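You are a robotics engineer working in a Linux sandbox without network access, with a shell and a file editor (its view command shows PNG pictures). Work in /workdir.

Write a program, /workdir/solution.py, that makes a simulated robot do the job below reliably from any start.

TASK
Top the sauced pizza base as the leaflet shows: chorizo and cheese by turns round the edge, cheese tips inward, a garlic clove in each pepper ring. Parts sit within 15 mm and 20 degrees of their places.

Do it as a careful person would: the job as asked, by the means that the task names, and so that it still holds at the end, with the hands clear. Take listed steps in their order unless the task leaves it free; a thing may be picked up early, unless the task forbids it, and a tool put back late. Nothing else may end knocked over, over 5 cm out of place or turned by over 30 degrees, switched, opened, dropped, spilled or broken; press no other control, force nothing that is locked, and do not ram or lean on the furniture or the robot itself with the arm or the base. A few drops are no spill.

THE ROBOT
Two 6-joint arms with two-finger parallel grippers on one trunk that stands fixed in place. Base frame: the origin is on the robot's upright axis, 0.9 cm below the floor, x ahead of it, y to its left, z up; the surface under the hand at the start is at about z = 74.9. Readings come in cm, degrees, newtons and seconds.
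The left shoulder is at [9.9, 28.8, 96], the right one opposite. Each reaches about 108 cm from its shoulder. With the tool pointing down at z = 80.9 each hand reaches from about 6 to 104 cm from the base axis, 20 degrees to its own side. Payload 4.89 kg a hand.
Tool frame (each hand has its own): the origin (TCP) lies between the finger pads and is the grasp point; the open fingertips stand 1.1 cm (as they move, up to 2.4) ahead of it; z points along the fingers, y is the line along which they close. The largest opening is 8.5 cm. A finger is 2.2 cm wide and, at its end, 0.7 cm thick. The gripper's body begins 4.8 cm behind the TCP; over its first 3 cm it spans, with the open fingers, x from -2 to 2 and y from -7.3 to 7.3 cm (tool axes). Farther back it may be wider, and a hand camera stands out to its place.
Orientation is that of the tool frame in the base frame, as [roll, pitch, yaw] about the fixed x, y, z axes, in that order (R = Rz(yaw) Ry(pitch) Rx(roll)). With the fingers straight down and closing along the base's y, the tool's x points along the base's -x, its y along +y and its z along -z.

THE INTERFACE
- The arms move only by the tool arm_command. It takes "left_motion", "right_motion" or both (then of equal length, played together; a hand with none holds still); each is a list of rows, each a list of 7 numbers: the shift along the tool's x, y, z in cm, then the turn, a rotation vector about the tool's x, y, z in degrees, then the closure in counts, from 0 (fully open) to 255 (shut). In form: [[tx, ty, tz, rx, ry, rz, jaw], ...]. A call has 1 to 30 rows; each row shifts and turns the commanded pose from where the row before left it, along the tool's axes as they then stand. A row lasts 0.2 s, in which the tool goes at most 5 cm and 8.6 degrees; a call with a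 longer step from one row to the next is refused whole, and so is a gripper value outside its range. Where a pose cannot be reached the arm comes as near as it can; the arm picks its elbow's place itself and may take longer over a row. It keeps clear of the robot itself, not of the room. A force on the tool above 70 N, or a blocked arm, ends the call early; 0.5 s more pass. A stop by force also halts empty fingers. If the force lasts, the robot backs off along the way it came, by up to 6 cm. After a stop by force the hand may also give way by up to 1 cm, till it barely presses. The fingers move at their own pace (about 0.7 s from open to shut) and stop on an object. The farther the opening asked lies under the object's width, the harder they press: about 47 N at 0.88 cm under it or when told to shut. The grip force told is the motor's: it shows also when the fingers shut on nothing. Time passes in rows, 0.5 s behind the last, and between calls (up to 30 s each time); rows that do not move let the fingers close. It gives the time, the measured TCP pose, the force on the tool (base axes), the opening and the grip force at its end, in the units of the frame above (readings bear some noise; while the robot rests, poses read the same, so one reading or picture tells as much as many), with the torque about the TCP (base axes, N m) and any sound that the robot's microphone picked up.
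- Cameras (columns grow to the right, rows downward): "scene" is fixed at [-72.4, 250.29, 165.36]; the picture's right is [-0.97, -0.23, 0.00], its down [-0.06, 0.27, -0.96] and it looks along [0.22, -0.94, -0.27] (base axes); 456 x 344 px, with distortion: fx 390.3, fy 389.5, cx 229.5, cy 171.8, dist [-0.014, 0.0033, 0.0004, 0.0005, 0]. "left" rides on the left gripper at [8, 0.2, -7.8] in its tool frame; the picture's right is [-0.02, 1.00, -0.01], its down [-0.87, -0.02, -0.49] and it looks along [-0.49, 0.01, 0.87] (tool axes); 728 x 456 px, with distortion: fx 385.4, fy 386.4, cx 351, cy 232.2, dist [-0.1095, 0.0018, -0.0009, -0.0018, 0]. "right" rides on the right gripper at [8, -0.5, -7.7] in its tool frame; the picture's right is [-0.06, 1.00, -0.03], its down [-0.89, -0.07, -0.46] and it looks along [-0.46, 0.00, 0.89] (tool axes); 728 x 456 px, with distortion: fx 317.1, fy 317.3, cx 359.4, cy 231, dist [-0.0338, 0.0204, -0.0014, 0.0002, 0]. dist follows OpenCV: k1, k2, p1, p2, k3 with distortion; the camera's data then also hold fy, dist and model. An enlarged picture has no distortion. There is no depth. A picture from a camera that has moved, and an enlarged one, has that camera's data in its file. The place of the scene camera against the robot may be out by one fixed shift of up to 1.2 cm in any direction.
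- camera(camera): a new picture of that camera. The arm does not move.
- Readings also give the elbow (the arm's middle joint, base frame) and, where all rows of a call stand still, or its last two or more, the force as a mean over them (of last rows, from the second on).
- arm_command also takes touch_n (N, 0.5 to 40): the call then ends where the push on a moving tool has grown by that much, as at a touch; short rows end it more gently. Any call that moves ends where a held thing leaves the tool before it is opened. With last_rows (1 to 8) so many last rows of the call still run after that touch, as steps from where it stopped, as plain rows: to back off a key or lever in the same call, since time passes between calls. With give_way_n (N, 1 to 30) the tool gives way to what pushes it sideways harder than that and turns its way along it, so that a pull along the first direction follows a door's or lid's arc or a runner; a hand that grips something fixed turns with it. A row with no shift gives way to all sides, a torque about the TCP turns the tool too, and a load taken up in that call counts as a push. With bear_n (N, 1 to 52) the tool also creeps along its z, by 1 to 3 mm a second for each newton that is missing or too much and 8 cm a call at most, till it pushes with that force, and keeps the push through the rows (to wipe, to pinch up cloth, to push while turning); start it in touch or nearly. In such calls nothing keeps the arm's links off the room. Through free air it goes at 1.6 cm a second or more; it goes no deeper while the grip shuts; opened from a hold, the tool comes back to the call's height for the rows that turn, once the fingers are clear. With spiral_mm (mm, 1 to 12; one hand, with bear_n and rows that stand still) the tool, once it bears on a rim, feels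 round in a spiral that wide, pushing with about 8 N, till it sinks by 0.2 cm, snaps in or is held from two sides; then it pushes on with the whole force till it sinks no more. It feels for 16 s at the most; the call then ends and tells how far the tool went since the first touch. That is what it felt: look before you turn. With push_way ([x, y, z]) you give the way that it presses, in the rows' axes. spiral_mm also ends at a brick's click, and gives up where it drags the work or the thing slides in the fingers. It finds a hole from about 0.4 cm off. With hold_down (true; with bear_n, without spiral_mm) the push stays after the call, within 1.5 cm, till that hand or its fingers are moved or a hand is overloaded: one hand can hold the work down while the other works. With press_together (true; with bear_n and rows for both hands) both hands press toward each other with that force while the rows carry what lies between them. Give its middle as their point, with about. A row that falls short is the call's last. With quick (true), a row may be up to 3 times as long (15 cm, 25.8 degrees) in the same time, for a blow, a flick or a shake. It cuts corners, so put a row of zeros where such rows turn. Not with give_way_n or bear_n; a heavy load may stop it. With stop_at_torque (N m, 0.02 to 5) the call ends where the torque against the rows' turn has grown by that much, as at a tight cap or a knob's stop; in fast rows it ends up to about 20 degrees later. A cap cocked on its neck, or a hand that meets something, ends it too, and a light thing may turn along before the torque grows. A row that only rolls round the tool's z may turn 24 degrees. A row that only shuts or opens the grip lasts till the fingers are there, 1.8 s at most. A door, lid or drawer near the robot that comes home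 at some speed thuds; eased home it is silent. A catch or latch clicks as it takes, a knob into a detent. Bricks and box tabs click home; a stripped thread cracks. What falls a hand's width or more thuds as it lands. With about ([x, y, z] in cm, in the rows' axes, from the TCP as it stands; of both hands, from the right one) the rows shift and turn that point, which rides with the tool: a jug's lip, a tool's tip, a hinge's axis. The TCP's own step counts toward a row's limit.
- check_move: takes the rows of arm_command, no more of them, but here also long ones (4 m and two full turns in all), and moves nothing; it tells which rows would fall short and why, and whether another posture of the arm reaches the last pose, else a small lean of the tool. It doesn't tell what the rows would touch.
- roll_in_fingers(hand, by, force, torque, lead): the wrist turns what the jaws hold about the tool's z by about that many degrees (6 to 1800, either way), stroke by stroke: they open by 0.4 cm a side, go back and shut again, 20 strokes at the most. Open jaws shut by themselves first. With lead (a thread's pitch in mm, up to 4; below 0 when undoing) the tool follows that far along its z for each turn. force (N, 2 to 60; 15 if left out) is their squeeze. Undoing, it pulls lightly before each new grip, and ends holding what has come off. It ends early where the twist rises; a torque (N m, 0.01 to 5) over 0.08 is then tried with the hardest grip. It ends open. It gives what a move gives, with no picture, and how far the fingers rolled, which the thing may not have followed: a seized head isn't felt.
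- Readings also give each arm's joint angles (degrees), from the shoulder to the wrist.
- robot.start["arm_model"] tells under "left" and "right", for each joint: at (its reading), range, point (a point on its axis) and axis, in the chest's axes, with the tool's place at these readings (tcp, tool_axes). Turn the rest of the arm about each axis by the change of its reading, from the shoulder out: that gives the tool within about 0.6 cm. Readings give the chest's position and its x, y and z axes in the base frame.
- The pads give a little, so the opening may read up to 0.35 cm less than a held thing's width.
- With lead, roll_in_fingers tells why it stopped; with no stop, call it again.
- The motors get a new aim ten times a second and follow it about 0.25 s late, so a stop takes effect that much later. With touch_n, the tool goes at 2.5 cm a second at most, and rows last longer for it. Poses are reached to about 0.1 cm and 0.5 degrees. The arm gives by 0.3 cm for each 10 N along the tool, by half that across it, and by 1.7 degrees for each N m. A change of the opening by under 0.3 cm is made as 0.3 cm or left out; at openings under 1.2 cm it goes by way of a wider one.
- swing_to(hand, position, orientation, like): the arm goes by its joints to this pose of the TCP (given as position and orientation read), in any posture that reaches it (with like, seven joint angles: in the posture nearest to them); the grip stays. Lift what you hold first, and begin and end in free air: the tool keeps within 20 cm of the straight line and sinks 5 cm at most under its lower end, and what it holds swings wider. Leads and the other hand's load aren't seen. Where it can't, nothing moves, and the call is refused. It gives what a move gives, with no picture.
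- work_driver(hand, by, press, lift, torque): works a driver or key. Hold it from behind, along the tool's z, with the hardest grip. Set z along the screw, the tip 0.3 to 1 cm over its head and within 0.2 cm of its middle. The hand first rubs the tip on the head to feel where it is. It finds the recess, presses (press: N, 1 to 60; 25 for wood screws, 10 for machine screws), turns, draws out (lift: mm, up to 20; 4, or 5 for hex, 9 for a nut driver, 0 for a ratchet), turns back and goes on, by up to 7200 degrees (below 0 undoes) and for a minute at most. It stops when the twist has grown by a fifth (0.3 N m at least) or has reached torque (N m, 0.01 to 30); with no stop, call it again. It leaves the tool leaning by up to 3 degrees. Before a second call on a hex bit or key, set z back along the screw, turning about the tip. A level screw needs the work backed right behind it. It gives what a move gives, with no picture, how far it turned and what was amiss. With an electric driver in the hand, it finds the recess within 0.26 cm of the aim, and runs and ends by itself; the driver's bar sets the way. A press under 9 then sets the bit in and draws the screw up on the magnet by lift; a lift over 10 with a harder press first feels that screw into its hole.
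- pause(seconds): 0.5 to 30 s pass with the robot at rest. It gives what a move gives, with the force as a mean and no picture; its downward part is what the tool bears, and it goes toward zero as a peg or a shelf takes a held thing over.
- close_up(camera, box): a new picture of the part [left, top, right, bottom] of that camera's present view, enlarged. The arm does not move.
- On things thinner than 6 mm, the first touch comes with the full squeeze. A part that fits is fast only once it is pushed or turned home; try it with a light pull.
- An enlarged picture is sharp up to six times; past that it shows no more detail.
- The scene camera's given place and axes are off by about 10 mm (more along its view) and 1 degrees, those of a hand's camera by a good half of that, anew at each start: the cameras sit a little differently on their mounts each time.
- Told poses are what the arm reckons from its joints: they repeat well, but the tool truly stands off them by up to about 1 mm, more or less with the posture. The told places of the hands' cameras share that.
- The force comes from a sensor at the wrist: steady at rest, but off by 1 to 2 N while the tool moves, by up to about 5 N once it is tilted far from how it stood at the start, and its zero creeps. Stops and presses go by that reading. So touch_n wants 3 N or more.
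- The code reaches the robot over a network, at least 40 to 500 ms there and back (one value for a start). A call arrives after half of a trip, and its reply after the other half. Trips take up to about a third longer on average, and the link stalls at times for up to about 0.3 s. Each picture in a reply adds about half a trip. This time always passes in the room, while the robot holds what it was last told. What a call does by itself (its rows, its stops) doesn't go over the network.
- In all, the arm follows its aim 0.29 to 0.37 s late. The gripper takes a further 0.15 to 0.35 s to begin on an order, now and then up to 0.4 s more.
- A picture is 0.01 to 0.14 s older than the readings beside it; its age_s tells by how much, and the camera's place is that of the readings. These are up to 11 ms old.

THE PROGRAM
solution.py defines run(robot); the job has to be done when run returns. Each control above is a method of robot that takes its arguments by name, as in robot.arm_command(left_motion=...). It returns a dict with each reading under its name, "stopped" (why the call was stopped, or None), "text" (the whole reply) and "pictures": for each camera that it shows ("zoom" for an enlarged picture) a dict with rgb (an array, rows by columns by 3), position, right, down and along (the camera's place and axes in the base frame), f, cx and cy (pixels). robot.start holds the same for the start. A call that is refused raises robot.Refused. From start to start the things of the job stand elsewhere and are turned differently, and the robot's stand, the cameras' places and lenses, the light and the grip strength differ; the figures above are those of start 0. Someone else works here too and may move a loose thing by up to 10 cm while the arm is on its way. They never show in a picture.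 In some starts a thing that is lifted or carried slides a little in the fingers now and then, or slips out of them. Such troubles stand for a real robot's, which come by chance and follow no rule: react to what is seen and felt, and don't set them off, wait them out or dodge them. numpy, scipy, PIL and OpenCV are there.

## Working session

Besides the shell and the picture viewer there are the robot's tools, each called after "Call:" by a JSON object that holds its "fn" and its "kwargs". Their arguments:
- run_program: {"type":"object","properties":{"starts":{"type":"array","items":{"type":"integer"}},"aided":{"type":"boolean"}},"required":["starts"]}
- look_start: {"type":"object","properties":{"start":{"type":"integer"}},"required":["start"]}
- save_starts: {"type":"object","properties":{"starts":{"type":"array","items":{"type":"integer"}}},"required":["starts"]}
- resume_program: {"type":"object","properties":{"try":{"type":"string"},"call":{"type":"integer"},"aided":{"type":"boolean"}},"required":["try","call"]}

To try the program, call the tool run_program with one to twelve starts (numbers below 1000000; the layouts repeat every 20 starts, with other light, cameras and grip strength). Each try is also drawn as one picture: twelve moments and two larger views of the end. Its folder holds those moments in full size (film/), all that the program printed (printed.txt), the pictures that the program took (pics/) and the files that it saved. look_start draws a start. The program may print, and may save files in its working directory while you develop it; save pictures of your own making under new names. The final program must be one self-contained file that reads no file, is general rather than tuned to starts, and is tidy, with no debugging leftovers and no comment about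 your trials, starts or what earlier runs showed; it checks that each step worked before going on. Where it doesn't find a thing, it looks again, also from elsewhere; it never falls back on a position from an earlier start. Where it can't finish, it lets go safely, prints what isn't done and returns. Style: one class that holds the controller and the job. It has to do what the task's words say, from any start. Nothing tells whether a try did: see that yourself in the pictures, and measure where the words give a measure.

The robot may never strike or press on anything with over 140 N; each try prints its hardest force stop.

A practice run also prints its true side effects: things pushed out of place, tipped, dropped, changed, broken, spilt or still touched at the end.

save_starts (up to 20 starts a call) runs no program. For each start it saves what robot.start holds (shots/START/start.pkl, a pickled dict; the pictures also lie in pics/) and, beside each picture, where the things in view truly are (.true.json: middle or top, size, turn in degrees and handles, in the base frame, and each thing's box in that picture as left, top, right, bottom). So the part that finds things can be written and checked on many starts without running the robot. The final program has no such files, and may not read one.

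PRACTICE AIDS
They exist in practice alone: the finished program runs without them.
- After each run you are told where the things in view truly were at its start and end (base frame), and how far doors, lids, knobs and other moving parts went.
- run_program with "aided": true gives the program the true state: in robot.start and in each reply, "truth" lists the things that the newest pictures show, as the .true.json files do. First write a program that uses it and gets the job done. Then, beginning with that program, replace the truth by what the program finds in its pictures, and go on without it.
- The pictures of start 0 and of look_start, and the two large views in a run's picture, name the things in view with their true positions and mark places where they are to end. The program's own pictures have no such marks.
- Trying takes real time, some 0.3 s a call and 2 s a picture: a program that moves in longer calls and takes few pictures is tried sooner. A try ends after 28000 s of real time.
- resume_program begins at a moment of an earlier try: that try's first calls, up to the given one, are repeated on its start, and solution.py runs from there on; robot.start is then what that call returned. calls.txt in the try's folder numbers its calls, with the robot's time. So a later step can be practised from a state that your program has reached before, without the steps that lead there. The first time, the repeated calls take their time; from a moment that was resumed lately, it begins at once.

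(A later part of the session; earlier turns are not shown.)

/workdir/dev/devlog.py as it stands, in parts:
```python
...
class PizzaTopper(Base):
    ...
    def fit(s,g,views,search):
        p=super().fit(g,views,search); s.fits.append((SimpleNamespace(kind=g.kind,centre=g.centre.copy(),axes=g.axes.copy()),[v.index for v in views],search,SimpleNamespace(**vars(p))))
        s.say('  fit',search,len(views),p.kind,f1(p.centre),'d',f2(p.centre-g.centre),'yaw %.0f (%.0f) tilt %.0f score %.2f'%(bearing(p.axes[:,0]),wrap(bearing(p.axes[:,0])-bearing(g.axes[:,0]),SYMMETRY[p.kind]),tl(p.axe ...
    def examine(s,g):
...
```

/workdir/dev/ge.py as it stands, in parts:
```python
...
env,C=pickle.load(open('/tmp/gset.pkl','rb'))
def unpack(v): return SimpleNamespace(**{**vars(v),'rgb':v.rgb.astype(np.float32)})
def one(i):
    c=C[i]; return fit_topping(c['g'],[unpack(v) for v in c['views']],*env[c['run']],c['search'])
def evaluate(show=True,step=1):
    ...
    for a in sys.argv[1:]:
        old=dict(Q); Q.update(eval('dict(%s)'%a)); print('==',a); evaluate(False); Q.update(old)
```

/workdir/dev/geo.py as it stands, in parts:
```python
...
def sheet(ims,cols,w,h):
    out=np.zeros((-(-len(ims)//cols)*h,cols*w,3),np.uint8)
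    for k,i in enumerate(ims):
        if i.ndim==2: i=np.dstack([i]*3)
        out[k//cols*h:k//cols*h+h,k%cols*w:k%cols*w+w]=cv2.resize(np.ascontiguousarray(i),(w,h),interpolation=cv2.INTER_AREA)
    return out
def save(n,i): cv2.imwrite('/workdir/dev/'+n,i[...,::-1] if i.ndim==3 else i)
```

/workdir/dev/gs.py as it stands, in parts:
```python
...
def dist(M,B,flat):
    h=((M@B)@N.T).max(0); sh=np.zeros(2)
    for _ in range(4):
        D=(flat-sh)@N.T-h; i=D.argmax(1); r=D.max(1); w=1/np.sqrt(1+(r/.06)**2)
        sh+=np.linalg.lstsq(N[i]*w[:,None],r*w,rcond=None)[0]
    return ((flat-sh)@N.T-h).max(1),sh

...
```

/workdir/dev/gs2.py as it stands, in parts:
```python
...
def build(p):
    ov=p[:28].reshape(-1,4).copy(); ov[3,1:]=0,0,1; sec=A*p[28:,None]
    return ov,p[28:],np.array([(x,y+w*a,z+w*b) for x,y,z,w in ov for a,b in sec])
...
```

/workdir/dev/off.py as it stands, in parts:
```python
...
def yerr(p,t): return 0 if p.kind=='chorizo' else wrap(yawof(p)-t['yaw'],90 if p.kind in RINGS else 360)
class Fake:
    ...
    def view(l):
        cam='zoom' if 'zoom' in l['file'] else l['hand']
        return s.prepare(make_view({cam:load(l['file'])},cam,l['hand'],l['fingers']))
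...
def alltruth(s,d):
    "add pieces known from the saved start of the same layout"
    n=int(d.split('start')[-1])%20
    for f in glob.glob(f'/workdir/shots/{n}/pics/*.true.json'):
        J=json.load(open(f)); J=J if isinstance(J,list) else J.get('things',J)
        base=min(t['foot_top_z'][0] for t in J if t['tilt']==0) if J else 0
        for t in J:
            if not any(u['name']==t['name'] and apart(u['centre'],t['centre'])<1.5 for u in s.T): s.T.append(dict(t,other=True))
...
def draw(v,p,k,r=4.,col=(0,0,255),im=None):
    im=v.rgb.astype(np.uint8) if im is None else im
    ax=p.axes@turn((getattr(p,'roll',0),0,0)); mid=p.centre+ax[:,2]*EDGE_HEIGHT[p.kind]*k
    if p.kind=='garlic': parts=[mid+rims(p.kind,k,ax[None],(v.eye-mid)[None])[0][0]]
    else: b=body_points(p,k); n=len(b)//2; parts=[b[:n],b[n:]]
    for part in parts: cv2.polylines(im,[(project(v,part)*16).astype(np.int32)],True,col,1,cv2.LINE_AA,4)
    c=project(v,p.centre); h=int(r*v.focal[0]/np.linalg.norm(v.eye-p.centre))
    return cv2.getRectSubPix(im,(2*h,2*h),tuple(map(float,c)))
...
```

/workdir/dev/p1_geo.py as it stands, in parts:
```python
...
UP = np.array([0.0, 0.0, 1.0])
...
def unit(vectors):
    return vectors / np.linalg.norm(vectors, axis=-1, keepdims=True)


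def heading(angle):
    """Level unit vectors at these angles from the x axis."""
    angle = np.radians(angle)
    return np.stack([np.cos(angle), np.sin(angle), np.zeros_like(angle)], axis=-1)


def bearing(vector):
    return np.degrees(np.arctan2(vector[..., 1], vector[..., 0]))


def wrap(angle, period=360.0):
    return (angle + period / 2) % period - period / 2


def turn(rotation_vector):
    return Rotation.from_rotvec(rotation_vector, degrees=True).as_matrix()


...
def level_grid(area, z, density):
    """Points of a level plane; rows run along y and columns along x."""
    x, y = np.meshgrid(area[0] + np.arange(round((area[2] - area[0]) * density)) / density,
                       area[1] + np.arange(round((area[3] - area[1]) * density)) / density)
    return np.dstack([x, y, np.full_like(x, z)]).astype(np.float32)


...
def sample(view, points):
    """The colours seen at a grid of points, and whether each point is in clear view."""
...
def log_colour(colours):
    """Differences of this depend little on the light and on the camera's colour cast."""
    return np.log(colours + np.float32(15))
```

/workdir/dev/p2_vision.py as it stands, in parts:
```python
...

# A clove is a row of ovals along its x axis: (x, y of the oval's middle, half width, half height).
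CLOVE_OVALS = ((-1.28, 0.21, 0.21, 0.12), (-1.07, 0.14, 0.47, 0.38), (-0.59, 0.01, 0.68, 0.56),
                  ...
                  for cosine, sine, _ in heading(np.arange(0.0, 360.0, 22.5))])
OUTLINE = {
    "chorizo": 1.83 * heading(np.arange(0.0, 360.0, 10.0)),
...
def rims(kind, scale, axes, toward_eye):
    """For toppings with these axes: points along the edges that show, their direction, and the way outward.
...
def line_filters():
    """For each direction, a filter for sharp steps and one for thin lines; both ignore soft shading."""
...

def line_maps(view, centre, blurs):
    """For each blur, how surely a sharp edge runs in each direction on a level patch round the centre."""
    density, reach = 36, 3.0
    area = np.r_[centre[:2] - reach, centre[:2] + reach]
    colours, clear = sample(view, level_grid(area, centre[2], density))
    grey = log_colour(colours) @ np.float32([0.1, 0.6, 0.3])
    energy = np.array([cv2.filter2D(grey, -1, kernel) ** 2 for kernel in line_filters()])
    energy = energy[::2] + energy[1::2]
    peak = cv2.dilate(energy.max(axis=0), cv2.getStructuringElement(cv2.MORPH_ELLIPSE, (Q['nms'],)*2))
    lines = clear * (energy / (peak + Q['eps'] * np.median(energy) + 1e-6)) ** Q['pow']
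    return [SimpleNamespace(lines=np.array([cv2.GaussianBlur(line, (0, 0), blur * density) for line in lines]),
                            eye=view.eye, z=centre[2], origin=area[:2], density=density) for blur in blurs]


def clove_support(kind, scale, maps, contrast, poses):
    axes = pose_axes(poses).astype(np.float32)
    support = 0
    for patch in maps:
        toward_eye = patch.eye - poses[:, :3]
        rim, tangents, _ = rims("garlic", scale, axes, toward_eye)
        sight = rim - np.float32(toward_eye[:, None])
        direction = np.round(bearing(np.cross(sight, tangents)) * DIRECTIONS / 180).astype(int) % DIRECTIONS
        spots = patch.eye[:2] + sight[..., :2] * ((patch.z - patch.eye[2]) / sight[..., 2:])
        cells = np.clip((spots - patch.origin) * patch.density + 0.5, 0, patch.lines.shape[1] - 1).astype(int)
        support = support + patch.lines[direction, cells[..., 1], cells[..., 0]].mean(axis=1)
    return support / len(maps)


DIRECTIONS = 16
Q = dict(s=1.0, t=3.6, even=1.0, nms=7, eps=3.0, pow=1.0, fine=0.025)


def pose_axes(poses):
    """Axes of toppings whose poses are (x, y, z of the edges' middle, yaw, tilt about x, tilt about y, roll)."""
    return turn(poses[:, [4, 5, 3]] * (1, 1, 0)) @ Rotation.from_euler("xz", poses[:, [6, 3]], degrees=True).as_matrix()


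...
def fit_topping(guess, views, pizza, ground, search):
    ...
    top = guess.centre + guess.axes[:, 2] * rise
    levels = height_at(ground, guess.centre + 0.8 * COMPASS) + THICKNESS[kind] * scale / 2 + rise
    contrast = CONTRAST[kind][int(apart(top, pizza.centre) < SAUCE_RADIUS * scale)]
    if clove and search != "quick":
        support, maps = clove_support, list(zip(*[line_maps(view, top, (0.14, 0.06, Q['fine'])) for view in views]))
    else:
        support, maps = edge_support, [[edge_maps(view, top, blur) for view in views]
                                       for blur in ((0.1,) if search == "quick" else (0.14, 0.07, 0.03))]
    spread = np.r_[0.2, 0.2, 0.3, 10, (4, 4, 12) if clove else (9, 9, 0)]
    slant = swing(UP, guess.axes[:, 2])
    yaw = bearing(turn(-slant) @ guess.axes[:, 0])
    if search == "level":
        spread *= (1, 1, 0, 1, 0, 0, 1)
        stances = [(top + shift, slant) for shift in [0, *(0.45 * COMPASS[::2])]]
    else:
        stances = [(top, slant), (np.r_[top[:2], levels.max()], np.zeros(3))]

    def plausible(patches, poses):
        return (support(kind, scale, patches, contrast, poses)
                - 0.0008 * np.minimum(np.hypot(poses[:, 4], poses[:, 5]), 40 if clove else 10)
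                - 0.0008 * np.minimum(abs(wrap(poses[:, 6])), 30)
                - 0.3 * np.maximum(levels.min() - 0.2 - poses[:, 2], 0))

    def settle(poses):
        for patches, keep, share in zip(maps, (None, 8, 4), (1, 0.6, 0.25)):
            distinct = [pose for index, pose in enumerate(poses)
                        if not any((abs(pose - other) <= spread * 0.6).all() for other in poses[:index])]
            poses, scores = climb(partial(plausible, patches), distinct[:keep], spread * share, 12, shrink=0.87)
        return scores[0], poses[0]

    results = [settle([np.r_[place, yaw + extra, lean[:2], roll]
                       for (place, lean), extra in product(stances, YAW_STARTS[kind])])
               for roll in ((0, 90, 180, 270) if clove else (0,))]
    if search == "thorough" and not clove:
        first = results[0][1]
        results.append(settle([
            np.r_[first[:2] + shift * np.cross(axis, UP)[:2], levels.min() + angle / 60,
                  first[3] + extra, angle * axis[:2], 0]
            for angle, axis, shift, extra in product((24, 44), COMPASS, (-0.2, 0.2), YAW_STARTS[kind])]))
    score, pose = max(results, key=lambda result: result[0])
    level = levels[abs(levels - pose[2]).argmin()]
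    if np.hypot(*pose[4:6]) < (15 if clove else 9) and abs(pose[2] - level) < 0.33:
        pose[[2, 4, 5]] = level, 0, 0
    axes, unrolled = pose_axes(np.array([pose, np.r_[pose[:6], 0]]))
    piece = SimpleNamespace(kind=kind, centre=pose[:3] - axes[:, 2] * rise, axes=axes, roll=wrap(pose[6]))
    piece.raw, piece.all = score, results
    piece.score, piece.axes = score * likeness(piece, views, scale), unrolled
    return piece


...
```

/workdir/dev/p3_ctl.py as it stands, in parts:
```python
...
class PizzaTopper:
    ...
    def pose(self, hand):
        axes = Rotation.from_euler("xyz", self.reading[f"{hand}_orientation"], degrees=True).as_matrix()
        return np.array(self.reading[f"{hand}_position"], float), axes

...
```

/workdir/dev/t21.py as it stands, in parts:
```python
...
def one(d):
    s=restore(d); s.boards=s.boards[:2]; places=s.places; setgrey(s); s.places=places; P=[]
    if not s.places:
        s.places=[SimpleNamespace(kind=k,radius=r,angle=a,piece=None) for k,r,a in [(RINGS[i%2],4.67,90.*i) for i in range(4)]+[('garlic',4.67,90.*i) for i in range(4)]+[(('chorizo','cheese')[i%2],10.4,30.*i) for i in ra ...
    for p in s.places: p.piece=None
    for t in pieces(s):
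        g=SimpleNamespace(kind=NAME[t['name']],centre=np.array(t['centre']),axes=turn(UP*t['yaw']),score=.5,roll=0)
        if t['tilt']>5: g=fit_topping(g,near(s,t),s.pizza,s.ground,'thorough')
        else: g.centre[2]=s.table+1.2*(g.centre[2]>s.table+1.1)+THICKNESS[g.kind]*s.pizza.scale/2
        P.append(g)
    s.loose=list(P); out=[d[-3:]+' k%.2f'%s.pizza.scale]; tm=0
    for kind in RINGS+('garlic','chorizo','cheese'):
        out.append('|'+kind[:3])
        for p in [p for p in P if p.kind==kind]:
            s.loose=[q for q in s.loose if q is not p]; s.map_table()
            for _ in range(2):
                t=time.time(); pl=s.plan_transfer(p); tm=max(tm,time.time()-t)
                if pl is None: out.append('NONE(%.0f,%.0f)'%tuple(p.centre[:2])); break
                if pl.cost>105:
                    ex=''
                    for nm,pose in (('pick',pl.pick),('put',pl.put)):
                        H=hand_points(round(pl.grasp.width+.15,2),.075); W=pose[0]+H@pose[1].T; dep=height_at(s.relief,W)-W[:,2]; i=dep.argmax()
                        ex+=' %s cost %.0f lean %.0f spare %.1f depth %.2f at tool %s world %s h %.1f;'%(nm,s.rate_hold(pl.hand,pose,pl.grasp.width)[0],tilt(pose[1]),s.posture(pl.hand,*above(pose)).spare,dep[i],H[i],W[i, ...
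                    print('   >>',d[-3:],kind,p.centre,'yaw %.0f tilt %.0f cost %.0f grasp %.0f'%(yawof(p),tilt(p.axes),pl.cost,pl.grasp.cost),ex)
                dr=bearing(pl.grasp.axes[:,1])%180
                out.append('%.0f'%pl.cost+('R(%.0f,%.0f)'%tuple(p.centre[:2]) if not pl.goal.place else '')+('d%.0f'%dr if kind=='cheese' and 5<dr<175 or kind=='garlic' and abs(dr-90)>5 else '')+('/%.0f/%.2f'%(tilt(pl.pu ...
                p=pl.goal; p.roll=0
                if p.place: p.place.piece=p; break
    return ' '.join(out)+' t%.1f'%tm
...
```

```bash
cd /workdir/dev; cat gs.py | head -70; echo -----; cat gs2.py | head -80; echo ----; cat t23.py; echo ---; cat t8.py
```

```text
"refit clove shape to subpixel silhouette points in high-contrast views"
from ge import *
import off
from scipy.ndimage import map_coordinates
def clove(ov,n=24): return np.array([(x,y+w*c,h*s) for x,y,w,h in ov for c,s,_ in heading(np.arange(0,360,360/n))])
data=[]
for c in C:
    t=c['t']
    if not t or t['tilt']>3 or c['search']=='level' and len(c['views'])==2: continue
    k=env[c['run']][0].scale; cen=np.array(t['centre']); ax=turn(UP*t['yaw'])
    for v in c['views']:
        v=unpack(v); (rim,),_,(out,)=rims('garlic',k,ax[None],(v.eye-cen)[None])
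        rad=unit(rim-rim.mean(0)*0+out*1.0); o=np.arange(-.45,.5,.01)
        pts=cen+rim[:,None]+rad[:,None]*o[:,None]; col,clear=sample(v,pts); L=log_colour(col)
        red=L@np.float32([1,-.5,-.5])
        if not clear.all() or np.percentile(red[:,-12:].mean(1)-red[:,:12].mean(1),15)<.25: continue
        g=col[...,1:].mean(2); d=gaussian_filter1d(g,2,axis=1,order=1)-gaussian_filter1d(g,6,axis=1,order=1)
        w=gaussian_filter1d(red,6,axis=1,order=1).clip(0)
        e=pts[np.arange(32),(-d*w).argmax(1)]
        s=unit(v.eye-cen); B=turn(swing(UP,s))[:,:2]
        ray=e-v.eye; flat=(v.eye+ray*((cen-v.eye)@s)/(ray@s)[:,None]-cen)@B/k
        data.append((ax.T@B,flat,c,v,e))
print(len(data)); 
N=heading(np.arange(0,360,6.))[:,:2]
def dist(M,B,flat):
    h=((M@B)@N.T).max(0); sh=np.zeros(2)
    for _ in range(4):
        D=(flat-sh)@N.T-h; i=D.argmax(1); r=D.max(1); w=1/np.sqrt(1+(r/.06)**2)
        sh+=np.linalg.lstsq(N[i]*w[:,None],r*w,rcond=None)[0]
    return ((flat-sh)@N.T-h).max(1),sh

O=np.array(CLOVE_OVALS); ang=np.arange(0,181,22.5); S0=heading(ang)[:,:2]
def build(p):
    ov=p[:28].reshape(-1,4).copy(); sec=p[28:].reshape(-1,2).copy(); sec[0]=1,0; sec[-1]=-1,0; sec[:,1]/=sec[:,1].max(); ov[:,3]*=.6/ov[:,3].max()
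    return ov,sec,np.array([(x,y+w*c,h*s*sg) for x,y,w,h in ov for c,s in sec for sg in (1,-1)])
p0=np.r_[O.ravel(),S0.ravel()]
def res(p):
    ov,sec,M=build(p); R=[dist(M,B,f) for B,f,*_ in data]
    return np.concatenate([r for r,_ in R]+[.3*s for _,s in R]+[.1*(p-p0),.3*(ov[:,3]-.81*ov[:,2])])
r0=res(p0); f=least_squares(lambda q:res(q-10),p0+10,loss='cauchy',f_scale=.04,diff_step=1e-3,max_nfev=40); n=32*len(data)
print(np.percentile(r0[:n],[10,50,90]),np.percentile(f.fun[:n],[10,50,90]))
for a in build(f.x-10)[:2]: print(tuple(map(tuple,a.round(2).tolist())))
ims=[]
for c in C:
    if c['t'] and c['t']['tilt']>20:
      for v in c['views'][:2]:
        im=v.rgb; m=project(v,np.array(c['t']['centre'])); h=1.8*v.focal[0]/np.linalg.norm(v.eye-c['t']['centre']); z=95/h
        im=cv2.warpAffine(im,np.array([[z,0,95-z*m[0]],[0,z,95-z*m[1]]]),(190,190),flags=cv2.INTER_CUBIC); cv2.putText(im,'%s %d t%d'%(c['run'][9:],c['idx'],c['t']['tilt']),(2,14),0,.45,(255,255,0)); ims.append(im)
save('t.png',sheet(ims[:12]+ims[-4:],8,190,190))
-----
from ge import *
exec(open('gs.py').read().split("O=np.array(CLOVE_OVALS)")[0].split('\n',2)[2])
data=[(d[0],d[1],d[2],d[3],d[4],turn(swing(UP,unit(d[3].eye-d[2]['t']['centre'])))[:,:2]) for d in data]
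ims=[]; extra=[]
for c in C:
    t=c['t']
    if not t or t['tilt']<20 or c['search']=='level': continue
    k=env[c['run']][0].scale; cen=np.array(t['centre']); ax=turn(UP*t['yaw'])
    for v in c['views']:
        v=unpack(v); A=heading(np.arange(0,360,2.5)); base=(A*(1.25,.66,0)*k)@ax.T; rad=unit(A*(.8,1,0))@ax.T; o=np.arange(-.45,.75,.015)
        pts=cen+base[:,None]+rad[:,None]*o[:,None]; col,clear=sample(v,pts); g=log_colour(col)@np.float32([.1,.6,.3])
        g=gaussian_filter1d(g,1,axis=0,mode='wrap')
        E=np.hypot(gaussian_filter1d(g,1.7,axis=1,order=1)-gaussian_filter1d(g,3.4,axis=1,order=1),1.7*gaussian_filter1d(g,1.7,axis=1,order=2)-1.7*gaussian_filter1d(g,3.4,axis=1,order=2))
        E=E/(E+2*np.median(E)); S=E[:,:-20]-np.mean([E[:,j:j-20 or None] for j in range(7,21)],axis=0)
        S=np.vstack([S]*3); acc=S[0]; bk=[]; J=np.arange(S.shape[1]); pen=.025*(J[:,None]-J)**2
        for row in S[1:]: M=acc-pen; bk.append(M.argmax(1)); acc=M.max(1)+row
        j=acc.argmax(); path=[j]
        for b in bk[::-1]: j=b[j]; path.append(j)
        path=np.array(path[::-1])[144:288]; e=pts[np.arange(144),path-2][::4]
        s=unit(v.eye-cen); B=turn(swing(UP,s))[:,:2]; ray=e-v.eye; flat=(v.eye+ray*((cen-v.eye)@s)/(ray@s)[:,None]-cen)@B/k
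        extra.append((None,flat,c,v,e,B))
O=np.array(((-1.27,0.24,0.25,0.23),(-1.08,0.17,0.47,0.42),(-0.6,0.04,0.69,0.59),(-0.06,0.0,0.74,0.6),(0.43,0.05,0.63,0.56),(0.88,0.18,0.41,0.39),(1.3,0.35,0.08,0.11)))
A=heading(np.arange(0,360,22.5))[:,:2]
p0=np.r_[np.c_[O[:,:2],np.zeros(7),O[:,2]/.74].ravel(),(abs(A[:,0]/.74)**3+abs(A[:,1]/.6)**3)**(-1/3)]
def build(p):
    ov=p[:28].reshape(-1,4).copy(); ov[3,1:]=0,0,1; sec=A*p[28:,None]
    return ov,p[28:],np.array([(x,y+w*a,z+w*b) for x,y,z,w in ov for a,b in sec])
ALL=data+extra*2; best=[]
for signs in product((1,-1),repeat=3):
    roll=lambda t:{83:83*signs[0],107:107*signs[1],168:168*signs[2],167:168*signs[2]}.get(round(t['tilt']),0)
    D=[((turn(UP*c['t']['yaw'])@turn((roll(c['t']),0,0))).T@B,flat) for _,flat,c,v,e,B in ALL]
    def res(p):
        ov,sec,M=build(p); R=[dist(M,B,f) for B,f in D]
        return np.concatenate([r for r,_ in R]+[.3*s for _,s in R]+[.1*(p-p0)]+[M.max(0)[1:]-(.735,.6),M.min(0)[1:]+(.735,.6)]*10)
    f=least_squares(lambda q:res(q-10),p0+10,loss='cauchy',f_scale=.04,diff_step=1e-3,max_nfev=25); print(signs,'%.3f'%f.cost); best.append((f.cost,f.x-10,D))
_,p,D=min(best,key=lambda b:b[0]); ov,sec,M=build(p); print(tuple(map(tuple,ov.round(2).tolist())),tuple(sec.round(2).tolist()),M.min(0),M.max(0))
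print('height by roll',[(r,round(float(-(M@turn((r,0,0))[2]).min()),2)) for r in range(-180,180,15)])
for (Bm,flat),(_,_,c,v,e,B) in list(zip(D,ALL))[len(data):len(data)+len(extra)]:
    cen=np.array(c['t']['centre']); k=env[c['run']][0].scale
    im=v.rgb.astype(np.uint8); m=project(v,cen); h=1.8*v.focal[0]/np.linalg.norm(v.eye-cen); z=95/h
    im=cv2.warpAffine(im,np.array([[z,0,95-z*m[0]],[0,z,95-z*m[1]]]),(190,190),flags=cv2.INTER_CUBIC)
    H=(M@Bm); H=H[ConvexHull(H).vertices]+dist(M,Bm,flat)[1]
    cv2.polylines(im,[(((project(v,cen+k*H@B.T)-m)*z+95)*16).astype(np.int32)],True,(0,0,255),1,cv2.LINE_AA,4)
    for q in project(v,e): cv2.circle(im,tuple(((q-m)*z+95).round().astype(int)),1,(255,0,0),-1)
    ims.append(im)
save('t.png',sheet(ims,8,190,190))
----
from off import *
# usage: run:i,j,k ...
ims=[]
for a in sys.argv[1:]:
    run,idx=a.split(':'); s=restore('/workdir/runs/'+run)
    for i in map(int,idx.split(',')):
        p=[f[3] for f in s.fits if i in f[1]][-1]; r=2.2 if p.kind=='garlic' else 4
        v=s.view(s.log[i]); 
        im=cv2.resize(draw(v,p,s.pizza.scale,r),(260,260),interpolation=cv2.INTER_CUBIC)
        cv2.putText(im,'%s %d s%.2f r%.0f'%(run[9:],i,p.score,p.roll),(2,14),0,.5,(255,255,0)); ims.append(im)
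save('t.png',sheet(ims,6,260,260))
---
from off import *
def one(d):
    s=restore(d); alltruth(s,d); s.boards=s.boards[:2]; setgrey(s)
    views=[s.view(l) for l in s.log[:12]]
    for v in views: hide(v,leaflet_corners(s.leaflet),.3)
    t0=time.time(); F=find_toppings(views,s.pizza,s.ground,[]); dt=time.time()-t0
    ok=lambda p,t: apart(t['centre'],p.centre)<.8 and NAME[t['name']]==p.kind
    T=[p for p in F if any(ok(p,t) for t in pieces(s))]; X=[p for p in F if not any(p is q for q in T)]
    return f"{d[-3:]} {dt:.0f}s true {len(T)}/{len(pieces(s))} low {[(p.kind[:3],round(float(p.score),2)) for p in sorted(T,key=lambda p:p.score)[:2]]} miss {[(t['name'][:3],t['centre'][:2]) for t in pieces(s) if not any(ok(p,t) for p in F)]} false {len(X)} "+' '.join('%s(%.0f,%.0f)%.2f'%(p.kind[:3],*p.centre[:2],p.score) for p in X[:5])
for r in pmap(one,RUNS): print(r)
```

```bash
cd /workdir/dev; python3 - <<'E'
s=open('p2_vision.py').read()
a=s.index("# A clove is a row of ovals"); b=s.index("OUTLINE = {")
s=s[:a]+'''# A clove is a row of rounded boxes along its x axis: (x, y of the slice's middle, its size).
CLOVE_SLICES = ((-1.24, 0.2, 0.4), (-1.05, 0.15, 0.68), (-0.58, 0.04, 0.95), (0.0, 0.0, 1.0),
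                (0.48, 0.06, 0.85), (0.89, 0.17, 0.58), (1.31, 0.33, 0.15))
CLOVE_SECTION = [spoke / np.linalg.norm(spoke / (0.735, 0.6), 3) for spoke in heading(np.arange(0.0, 360.0, 22.5))[:, :2]]
CLOVE = np.array([(x, y + size * across, size * up) for x, y, size in CLOVE_SLICES for across, up in CLOVE_SECTION])
# The rolls about its x axis at which a clove comes to rest, and the height of its middle there.
CLOVE_FACES = {0: 0.6, 83: 0.72, 168: 0.6, -107: 0.72}
'''+s[b:]

a=s.index("def line_maps"); b=s.index("def pose_axes")
s=s[:a]+'''def line_maps(view, centre, blurs):
    """For each blur, how surely a sharp edge runs in each direction on a level patch round the centre."""
    density, reach = 36, 3.0
    area = np.r_[centre[:2] - reach, centre[:2] + reach]
    colours, clear = sample(view, level_grid(area, centre[2], density))
    grey = log_colour(colours) @ np.float32([0.1, 0.6, 0.3])
    energy = np.array([cv2.filter2D(grey, -1, kernel) ** 2 for kernel in line_filters()])
    energy = energy[::2] + energy[1::2]
    peak = cv2.dilate(energy.max(axis=0), cv2.getStructuringElement(cv2.MORPH_ELLIPSE, (Q['nms'],)*2))
    lines = clear * (energy / (peak + Q['eps'] * np.median(energy) + 1e-6)) ** Q['pow']
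    return [SimpleNamespace(lines=np.array([cv2.GaussianBlur(line, (0, 0), blur * density) for line in lines]),
                            eye=view.eye, z=centre[2], origin=area[:2], density=density, blur=blur) for blur in blurs]


def clove_support(kind, scale, maps, contrast, poses):
    axes = pose_axes(poses).astype(np.float32)
    support = 0
    for patch in maps:
        toward_eye = patch.eye - poses[:, :3]
        rim, tangents, normals = rims("garlic", scale, axes, toward_eye)
        direction = np.round(bearing(np.cross(rim - np.float32(toward_eye[:, None]), tangents)) * DIRECTIONS / 180).astype(int) % DIRECTIONS
        for offset, weight in ((0, 1), (Q['off'] + patch.blur, -Q['quiet'])):
            sight = rim + offset * normals - np.float32(toward_eye[:, None])
            spots = patch.eye[:2] + sight[..., :2] * ((patch.z - patch.eye[2]) / sight[..., 2:])
            cells = np.clip((spots - patch.origin) * patch.density + 0.5, 0, patch.lines.shape[1] - 1).astype(int)
            support = support + weight * patch.lines[direction, cells[..., 1], cells[..., 0]].mean(axis=1)
    return support / len(maps)


DIRECTIONS = 16
Q = dict(s=1.0, t=3.6, even=1.0, nms=7, eps=3.0, pow=1.0, fine=0.025, off=0.14, quiet=0.4, prior=0.02)


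'''+s[b:]
s=s.replace("(4, 4, 12) if clove else (9, 9, 0)]","(4, 4, 0) if clove else (9, 9, 0)]")
s=s.replace("- 0.0008 * np.minimum(abs(wrap(poses[:, 6])), 30)","- Q['prior'] * (poses[:, 6] != 0)")
s=s.replace("for roll in ((0, 90, 180, 270) if clove else (0,))]","for roll in (CLOVE_FACES if clove else (0,))]")
open('p2_vision.py','w').write(s)
E
time python3 ge.py
```

```text
('thorough', 2) 171 bad 0 pos [0.08 0.18] yaw [0.87 2.81] roll [0. 0.] raw [0.39 0.42 0.5 ] score [0.28 0.32 0.42]
('level', 1) 145 bad 13 pos [0.11 0.32] yaw [ 1.13 10.02] roll [ 0. 83.] raw [0.22 0.27 0.53] score [0.   0.23 0.47]
('level', 2) 39 bad 0 pos [0.12 0.19] yaw [0.82 3.21] roll [0. 0.] raw [0.41 0.42 0.47] score [0.39 0.4  0.44]
rolled 168:168/0.50 107:-107/0.38 107:168/0.35 107:-107/0.35 83:83/0.35 83:83/0.37 83:83/0.43 83:168/0.35 83:0/0.28 83:168/0.42 83:0/0.36 83:83/0.37 83:83/0.33 83:0/0.34 167:168/0.44 107:-107/0.34
unknown [0.1  0.1  0.1  0.1  0.1  0.1  0.11 0.11 0.11 0.12 0.12 0.12 0.12 0.12 0.12 0.12 0.12 0.13 0.13 0.13 0.13 0.14 0.14 0.15 0.15 0.16 0.16 0.17 0.17 0.17 0.18 0.18 0.18 0.19 0.21 0.23 0.23 0.26 0.33
 0.33 0.38 0.42 0.46 0.47 0.49 0.5 ]
real	2m59.213s
user	5m51.947s
sys	0m1.723s
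```

View /workdir/dev/t.png

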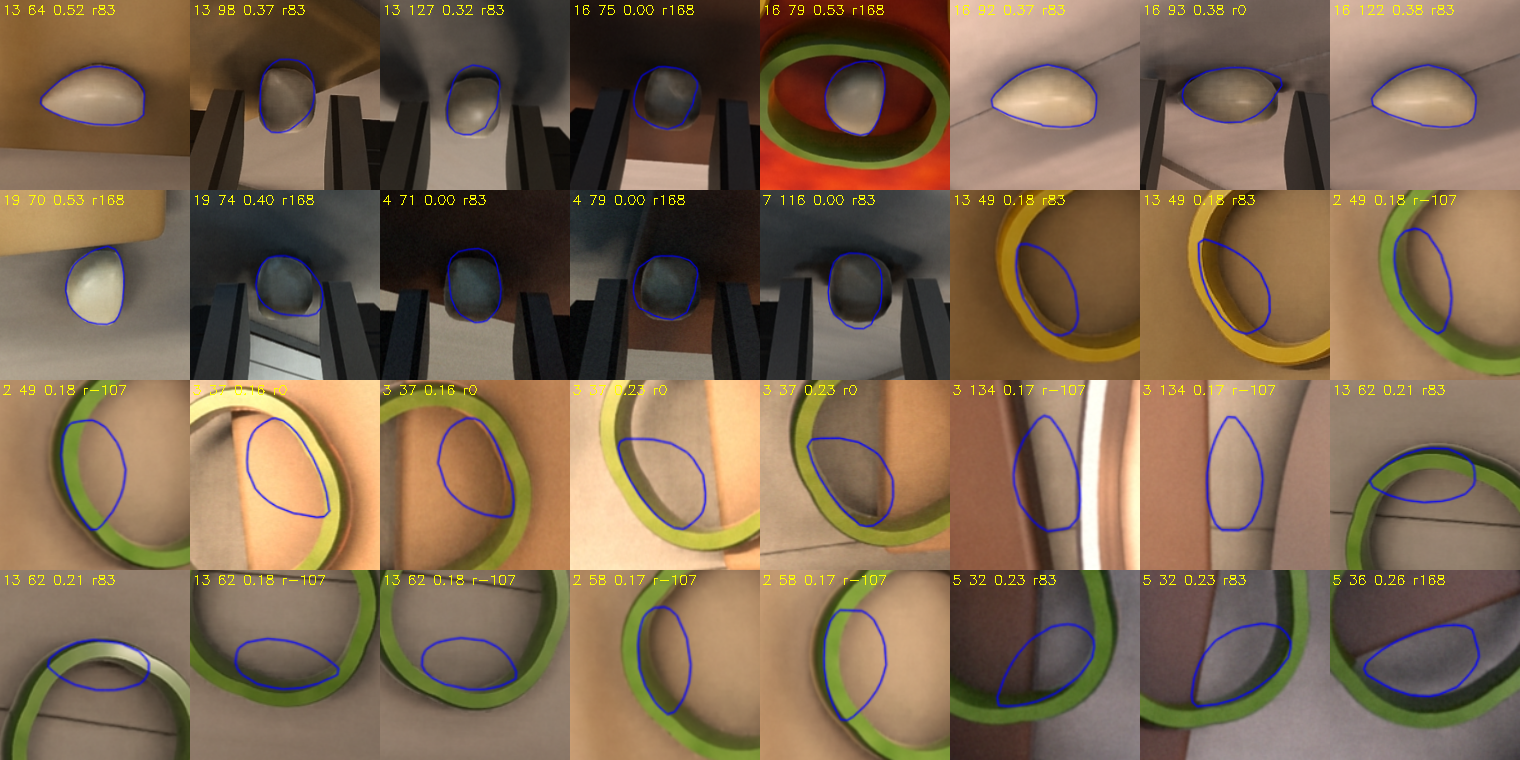

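```bash
cd /workdir/dev; cat > gr.py <<'E'
from ge import *
I=[i for i,c in enumerate(C) if c['t'] and c['t']['tilt']>20]
for a in sys.argv[1:] or ['']:
    old=dict(Q); Q.update(eval('dict(%s)'%a)); print('==',a)
    with Pool(2) as p: F=p.map(one,I,1)
    ims=[]
    for i,f in zip(I,F):
        c=C[i]; t=c['t']
        print(c['run'],c['idx'],c['search'],len(c['views']),'tilt',t['tilt'],'-> roll',f.roll,'d',f.centre-t['centre'],'yaw %.0f'%yerr(f,t),' '.join('%.2f'%s for s,p in f.all),'score %.2f'%f.score, [ (round(wrap(bearing(v.eye-f.centre)-t['yaw'])), round(np.degrees(np.arccos(unit(v.eye-f.centre)[2])))) for v in c['views']], t['foot_top_z'], t['centre'][2])
        for v in c['views']:
            im=cv2.resize(draw(unpack(v),f,env[c['run']][0].scale,2.2),(190,190)); cv2.putText(im,'%s %d t%.0f r%.0f'%(c['run'][9:],c['idx'],t['tilt'],f.roll),(2,14),0,.45,(255,255,0)); ims.append(im)
    save('t.png',sheet(ims[:32],8,190,190)); Q.update(old)
E
python3 gr.py
```

```text
== 
008_start101 0 thorough 2 tilt 168 -> roll 168.0 d [ 0.03  0.02 -0.02] yaw -2 0.38 0.35 0.50 0.36 score 0.43 [(120, 33), (28, 22)] [73.3, 75.1] 74.2
009_start3 165 thorough 2 tilt 107 -> roll -107.0 d [ 0.07 -0.08 -0.09] yaw 3 0.33 0.36 0.37 0.38 score 0.27 [(176, 21), (51, 21)] [73.4, 75.2] 74.3
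009_start3 193 thorough 2 tilt 107 -> roll 168.0 d [ 0.07 -0.03 -0.09] yaw 1 0.30 0.29 0.35 0.34 score 0.25 [(24, 21), (-99, 22)] [73.4, 75.2] 74.3
009_start3 243 thorough 2 tilt 107 -> roll -107.0 d [ 0.06  0.06 -0.09] yaw 5 0.28 0.27 0.33 0.35 score 0.22 [(-97, 21), (26, 22)] [73.4, 75.2] 74.3
018_start1 68 thorough 2 tilt 83 -> roll 83.0 d [ 0.13  0.14 -0.1 ] yaw -2 0.29 0.35 0.28 0.33 score 0.27 [(148, 29), (42, 21)] [73.2, 75.5] 74.3
018_start1 71 thorough 2 tilt 83 -> roll 83.0 d [ 0.1   0.05 -0.1 ] yaw -6 0.29 0.37 0.26 0.33 score 0.28 [(147, 28), (40, 22)] [73.2, 75.5] 74.3
018_start1 77 thorough 2 tilt 83 -> roll 83.0 d [0.08 0.07 0.09] yaw -1 0.30 0.43 0.30 0.41 score 0.32 [(152, 34), (60, 20)] [73.2, 75.5] 74.3
018_start1 79 level 1 tilt 83 -> roll 168.0 d [ 0.13  0.12 -0.1 ] yaw -10 0.32 0.29 0.35 0.27 score 0.27 [(92, 35)] [73.2, 75.5] 74.3
018_start1 80 level 1 tilt 83 -> roll 0.0 d [ 0.24 -0.05 -0.1 ] yaw 165 0.28 0.23 0.27 0.25 score 0.00 [(91, 50)] [73.2, 75.5] 74.3
018_start1 83 level 1 tilt 83 -> roll 168.0 d [ 0.15 -0.04 -0.1 ] yaw -13 0.35 0.36 0.42 0.32 score 0.28 [(93, 36)] [73.2, 75.5] 74.3
018_start1 84 thorough 2 tilt 83 -> roll 0.0 d [-0.01  0.13 -0.1 ] yaw 2 0.36 0.35 0.30 0.34 score 0.25 [(-147, 21), (90, 21)] [73.2, 75.5] 74.3
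018_start1 92 level 1 tilt 83 -> roll 83.0 d [-0.19  0.13 -0.1 ] yaw -7 0.37 0.37 0.35 0.37 score 0.31 [(179, 25)] [73.2, 75.5] 74.3
018_start1 93 thorough 2 tilt 83 -> roll 83.0 d [-0.2   0.14  0.24] yaw 2 0.31 0.33 0.25 0.32 score 0.25 [(-146, 21), (89, 22)] [73.2, 75.5] 74.3
018_start1 95 thorough 2 tilt 83 -> roll 0.0 d [-0.06  0.16 -0.1 ] yaw 7 0.34 0.33 0.25 0.27 score 0.24 [(152, 21), (-87, 22)] [73.2, 75.5] 74.3
018_start1 146 thorough 2 tilt 167 -> roll 168.0 d [ 0.13  0.18 -0.  ] yaw 2 0.38 0.30 0.44 0.37 score 0.32 [(8, 21), (-115, 21)] [73.3, 75.1] 74.2
018_start1 148 thorough 2 tilt 107 -> roll -107.0 d [ 0.06 -0.01 -0.1 ] yaw -1 0.28 0.28 0.31 0.34 score 0.23 [(-105, 22), (9, 22)] [73.4, 75.2] 74.3
```

View /workdir/dev/t.png

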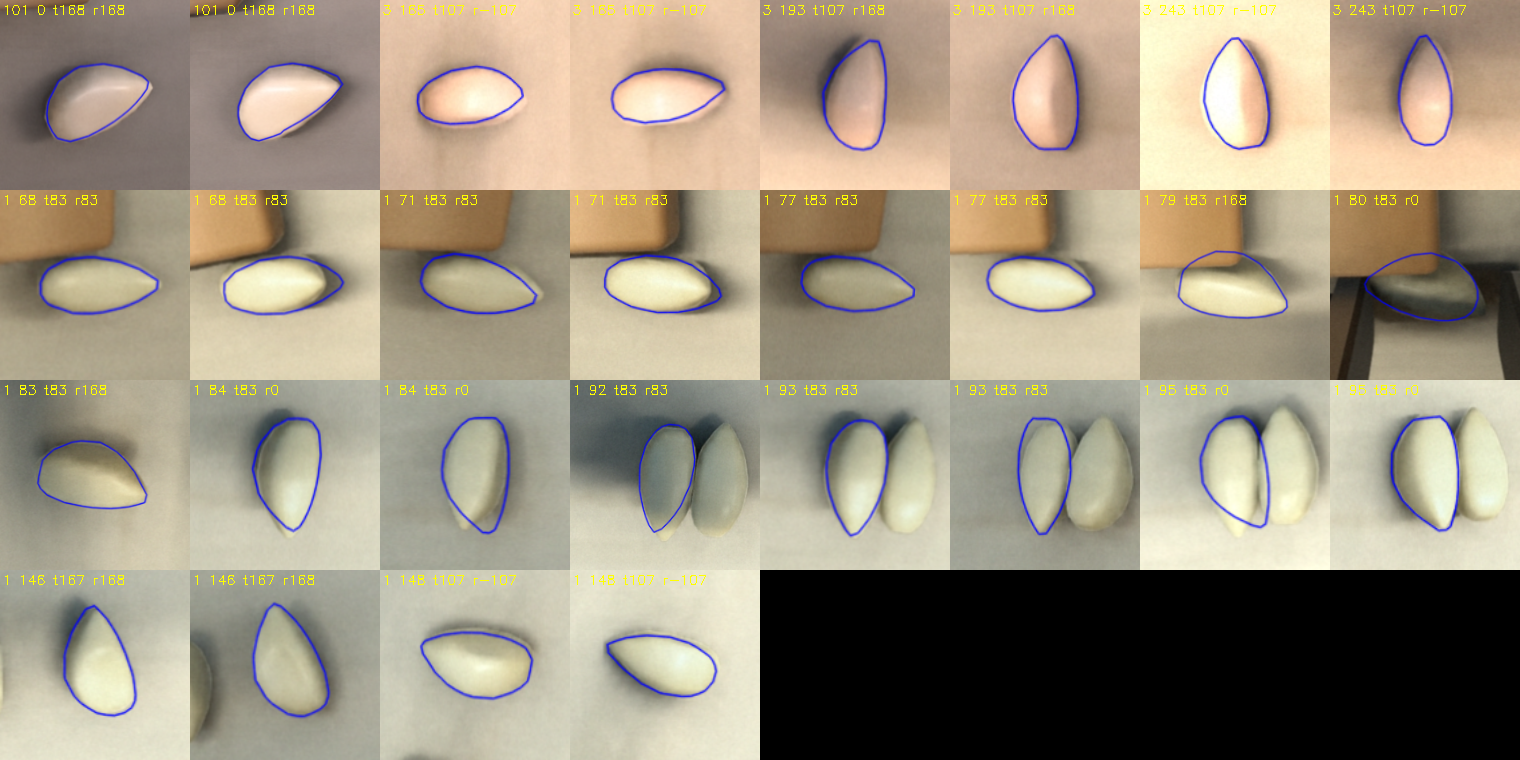

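```bash
cd /workdir/dev; cat > gs3.py <<'E'
src=open('gs2.py').read()
exec(src.split("ALL=data+extra*2")[0])
ALL=data+extra*2; best=[]
def face(t,F): return F.get({167:168}.get(round(t['tilt']),round(t['tilt'])),(0,0))
for f168 in ((174,10),(174,-10),(-174,10),(-174,-10)):
    F={83:(83,-16),107:(-107,0),168:f168}
    D=[((turn(UP*c['t']['yaw'])@Rotation.from_euler('xy',face(c['t'],F),degrees=True).as_matrix()).T@B,flat) for _,flat,c,v,e,B in ALL]
    def res(p):
        ov,sec,M=build(p); R=[dist(M,B,f) for B,f in D]
        return np.concatenate([r for r,_ in R]+[.3*s for _,s in R]+[.1*(p-p0)]+[M.max(0)[1:]-(.735,.6),M.min(0)[1:]+(.735,.6)]*10)
    f=least_squares(lambda q:res(q-10),p0+10,loss='cauchy',f_scale=.04,diff_step=1e-3,max_nfev=25); print(F,'%.3f'%f.cost); best.append((f.cost,f.x-10,D))
exec("_,p,D=min"+src.split("_,p,D=min")[1])
print([ (c['t']['size'],env[c['run']][0].scale) for c in C if c['t']][::40])
E
time python3 gs3.py
```

```text
50
{83: (83, -16), 107: (-107, 0), 168: (174, 10)} 0.847
{83: (83, -16), 107: (-107, 0), 168: (174, -10)} 0.752
{83: (83, -16), 107: (-107, 0), 168: (-174, 10)} 0.845
{83: (83, -16), 107: (-107, 0), 168: (-174, -10)} 0.736
((-1.26, 0.22, -0.01, 0.33), (-1.07, 0.16, -0.04, 0.67), (-0.59, 0.05, 0.0, 0.95), (-0.02, 0.0, 0.0, 1.0), (0.52, 0.07, -0.01, 0.83), (0.89, 0.17, -0.03, 0.59), (1.29, 0.32, -0.04, 0.16)) (0.72, 0.75, 0.74, 0.67, 0.62, 0.66, 0.77, 0.77, 0.74, 0.76, 0.79, 0.68, 0.66, 0.64, 0.81, 0.76) [-1.26 -0.74 -0.66] [1.29 0.73 0.62]
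height by roll [(-180, 0.62), (-165, 0.67), (-150, 0.71), (-135, 0.74), (-120, 0.75), (-105, 0.76), (-90, 0.73), (-75, 0.77), (-60, 0.79), (-45, 0.81), (-30, 0.78), (-15, 0.7), (0, 0.66), (15, 0.69), (30, 0.77), (45, 0.79), (60, 0.77), (75, 0.76), (90, 0.74), (105, 0.76), (120, 0.76), (135, 0.77), (150, 0.75), (165, 0.67)]
[([2.7, 1.5, 1.2], np.float64(1.0274092755076873)), ([2.3, 1.3, 1.1], np.float64(0.9078028361248005)), ([2.4, 1.4, 1.1], np.float64(0.9190998812255471)), ([2.5, 1.5, 1.2], np.float64(0.9861703574219868)), ([2.6, 1.5, 1.2], np.float64(0.992406149357393)), ([2.4, 1.4, 1.1], np.float64(0.9191996433948528)), ([2.3, 1.3, 1.1], np.float64(0.9057813444427065)), ([2.5, 1.5, 1.2], np.float64(0.9866183051767988)), ([2.7, 1.5, 1.2], np.float64(1.0278812369746186)), ([2.5, 1.4, 1.2], np.float64(0.9756124516640606))]
real	0m27.914s
user	0m33.107s
sys	0m0.535s
```

View /workdir/dev/t.png

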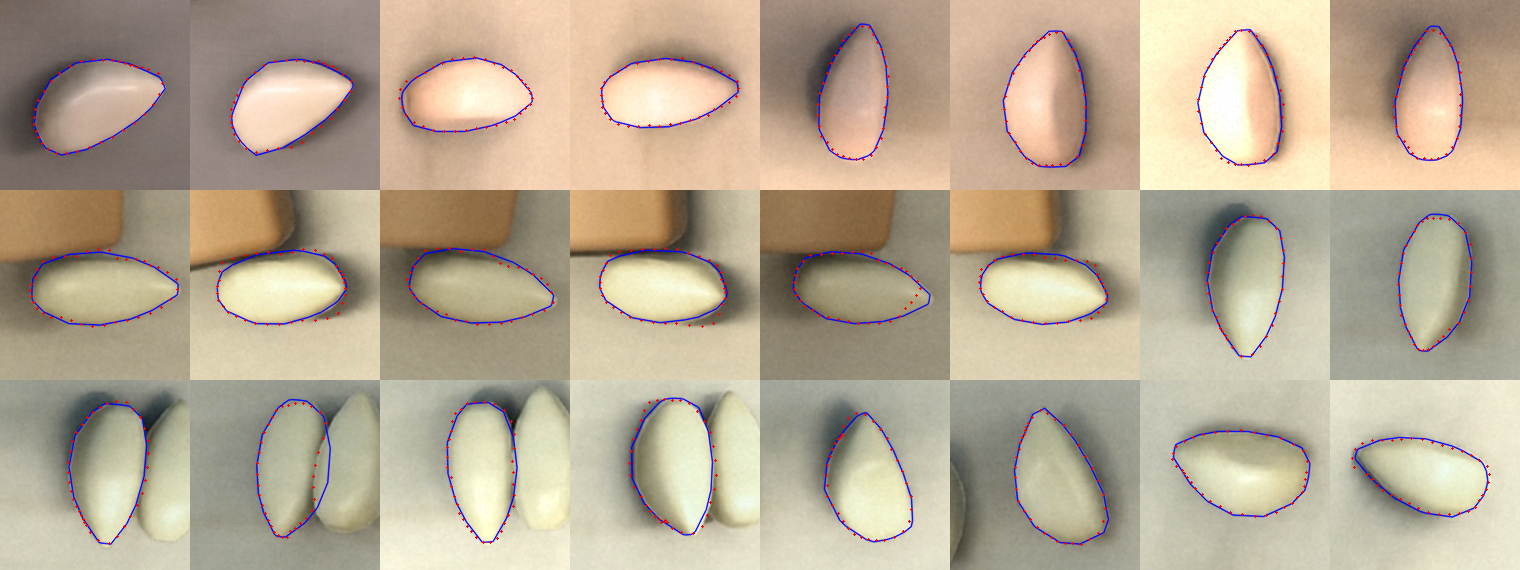

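```bash
cd /workdir/dev; python3 - <<'E'
s=open('p2_vision.py').read()
a=s.index("# A clove is a row of rounded"); b=s.index("OUTLINE = {")
s=s[:a]+'''# A clove is a row of rounded boxes along its x axis: (x, y of the slice's middle, its size).
CLOVE_SLICES = ((-1.26, 0.21, 0.36), (-1.06, 0.15, 0.67), (-0.59, 0.04, 0.95), (0.0, 0.0, 1.0),
                (0.5, 0.06, 0.84), (0.89, 0.17, 0.58), (1.3, 0.32, 0.15))
CLOVE_SECTION = [spoke / np.linalg.norm(spoke / (0.735, 0.62), 3.2)
                 for spoke in heading(np.arange(0.0, 360.0, 22.5))[:, :2]]
CLOVE = np.array([(x, y + size * across, size * up) for x, y, size in CLOVE_SLICES for across, up in CLOVE_SECTION])
# The rolls at which a clove comes to rest, and its pitch at each.
CLOVE_FACES = {0: 0, 83: -16, -174: -10, -107: 0}
'''+s[b:]
s=s.replace('''tilt about x, tilt about y, roll)."""
    return turn(poses[:, [4, 5, 3]] * (1, 1, 0)) @ Rotation.from_euler("xz", poses[:, [6, 3]], degrees=True).as_matrix()''','''tilt about x and y, roll, pitch)."""
    lying = Rotation.from_euler("xyz", poses[:, [6, 7, 3]], degrees=True).as_matrix()
    return turn(poses[:, [4, 5, 3]] * (1, 1, 0)) @ lying''')
s=s.replace("(4, 4, 0) if clove else (9, 9, 0)]","(4, 4) if clove else (9, 9), 0, 0]")
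s=s.replace('''    results = [settle([np.r_[place, yaw + extra, lean[:2], roll]
''','''    rolls = CLOVE_FACES if clove and len(views) > 1 else [getattr(guess, "roll", 0)]
    results = [settle([np.r_[place, yaw + extra, lean[:2], roll, CLOVE_FACES[roll]]
''')
s=s.replace("for roll in (CLOVE_FACES if clove else (0,))]","for roll in rolls]")
s=s.replace("first[3] + extra, angle * axis[:2], 0]","first[3] + extra, angle * axis[:2], 0, 0]")
s=s.replace("np.r_[pose[:6], 0]]","np.r_[pose[:6], 0, 0]]")
s=s.replace("roll=wrap(pose[6]))","roll=round(pose[6]))")
open('p2_vision.py','w').write(s)
s=open('off.py').read()
s=s.replace("ax=p.axes@turn((getattr(p,'roll',0),0,0));","r_=getattr(p,'roll',0); ax=p.axes@turn((0,CLOVE_FACES.get(r_,0),0))@turn((r_,0,0));")
open('off.py','w').write(s)
s=open('ge.py').read()
s=s.replace("c=C[i]; return fit_topping","c=C[i]\n    if c['t'] and len(c['views'])==1: c['g'].roll={83:83,107:-107,168:-174,167:-174}.get(round(c['t']['tilt']),0); c['g'].axes=turn(UP*(c['t']['yaw']+3))\n    return fit_topping")
open('ge.py','w').write(s)
E
python3 gr.py "" "quiet=0" "quiet=.7" "nms=11,eps=5" "eps=8" "s=1.3" | cut -c1-135
```

```text
== multiprocessing.pool.RemoteTraceback: 
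"""
Traceback (most recent call last):
  File "/workdir/dev/ge.py", line 7, in one
    return fit_topping(c['g'],[unpack(v) for v in c['views']],*env[c['run']],c['search'])
  File "<string>", line 823, in fit_topping
ValueError: operands could not be broadcast together with shapes (8,) (7,) (8,) 
"""

The above exception was the direct cause of the following exception:

Traceback (most recent call last):
  File "/workdir/dev/gr.py", line 5, in <module>
    with Pool(2) as p: F=p.map(one,I,1)
                         ~~~~~^^^^^^^^^
ValueError: operands could not be broadcast together with shapes (8,) (7,) (8,) 
```

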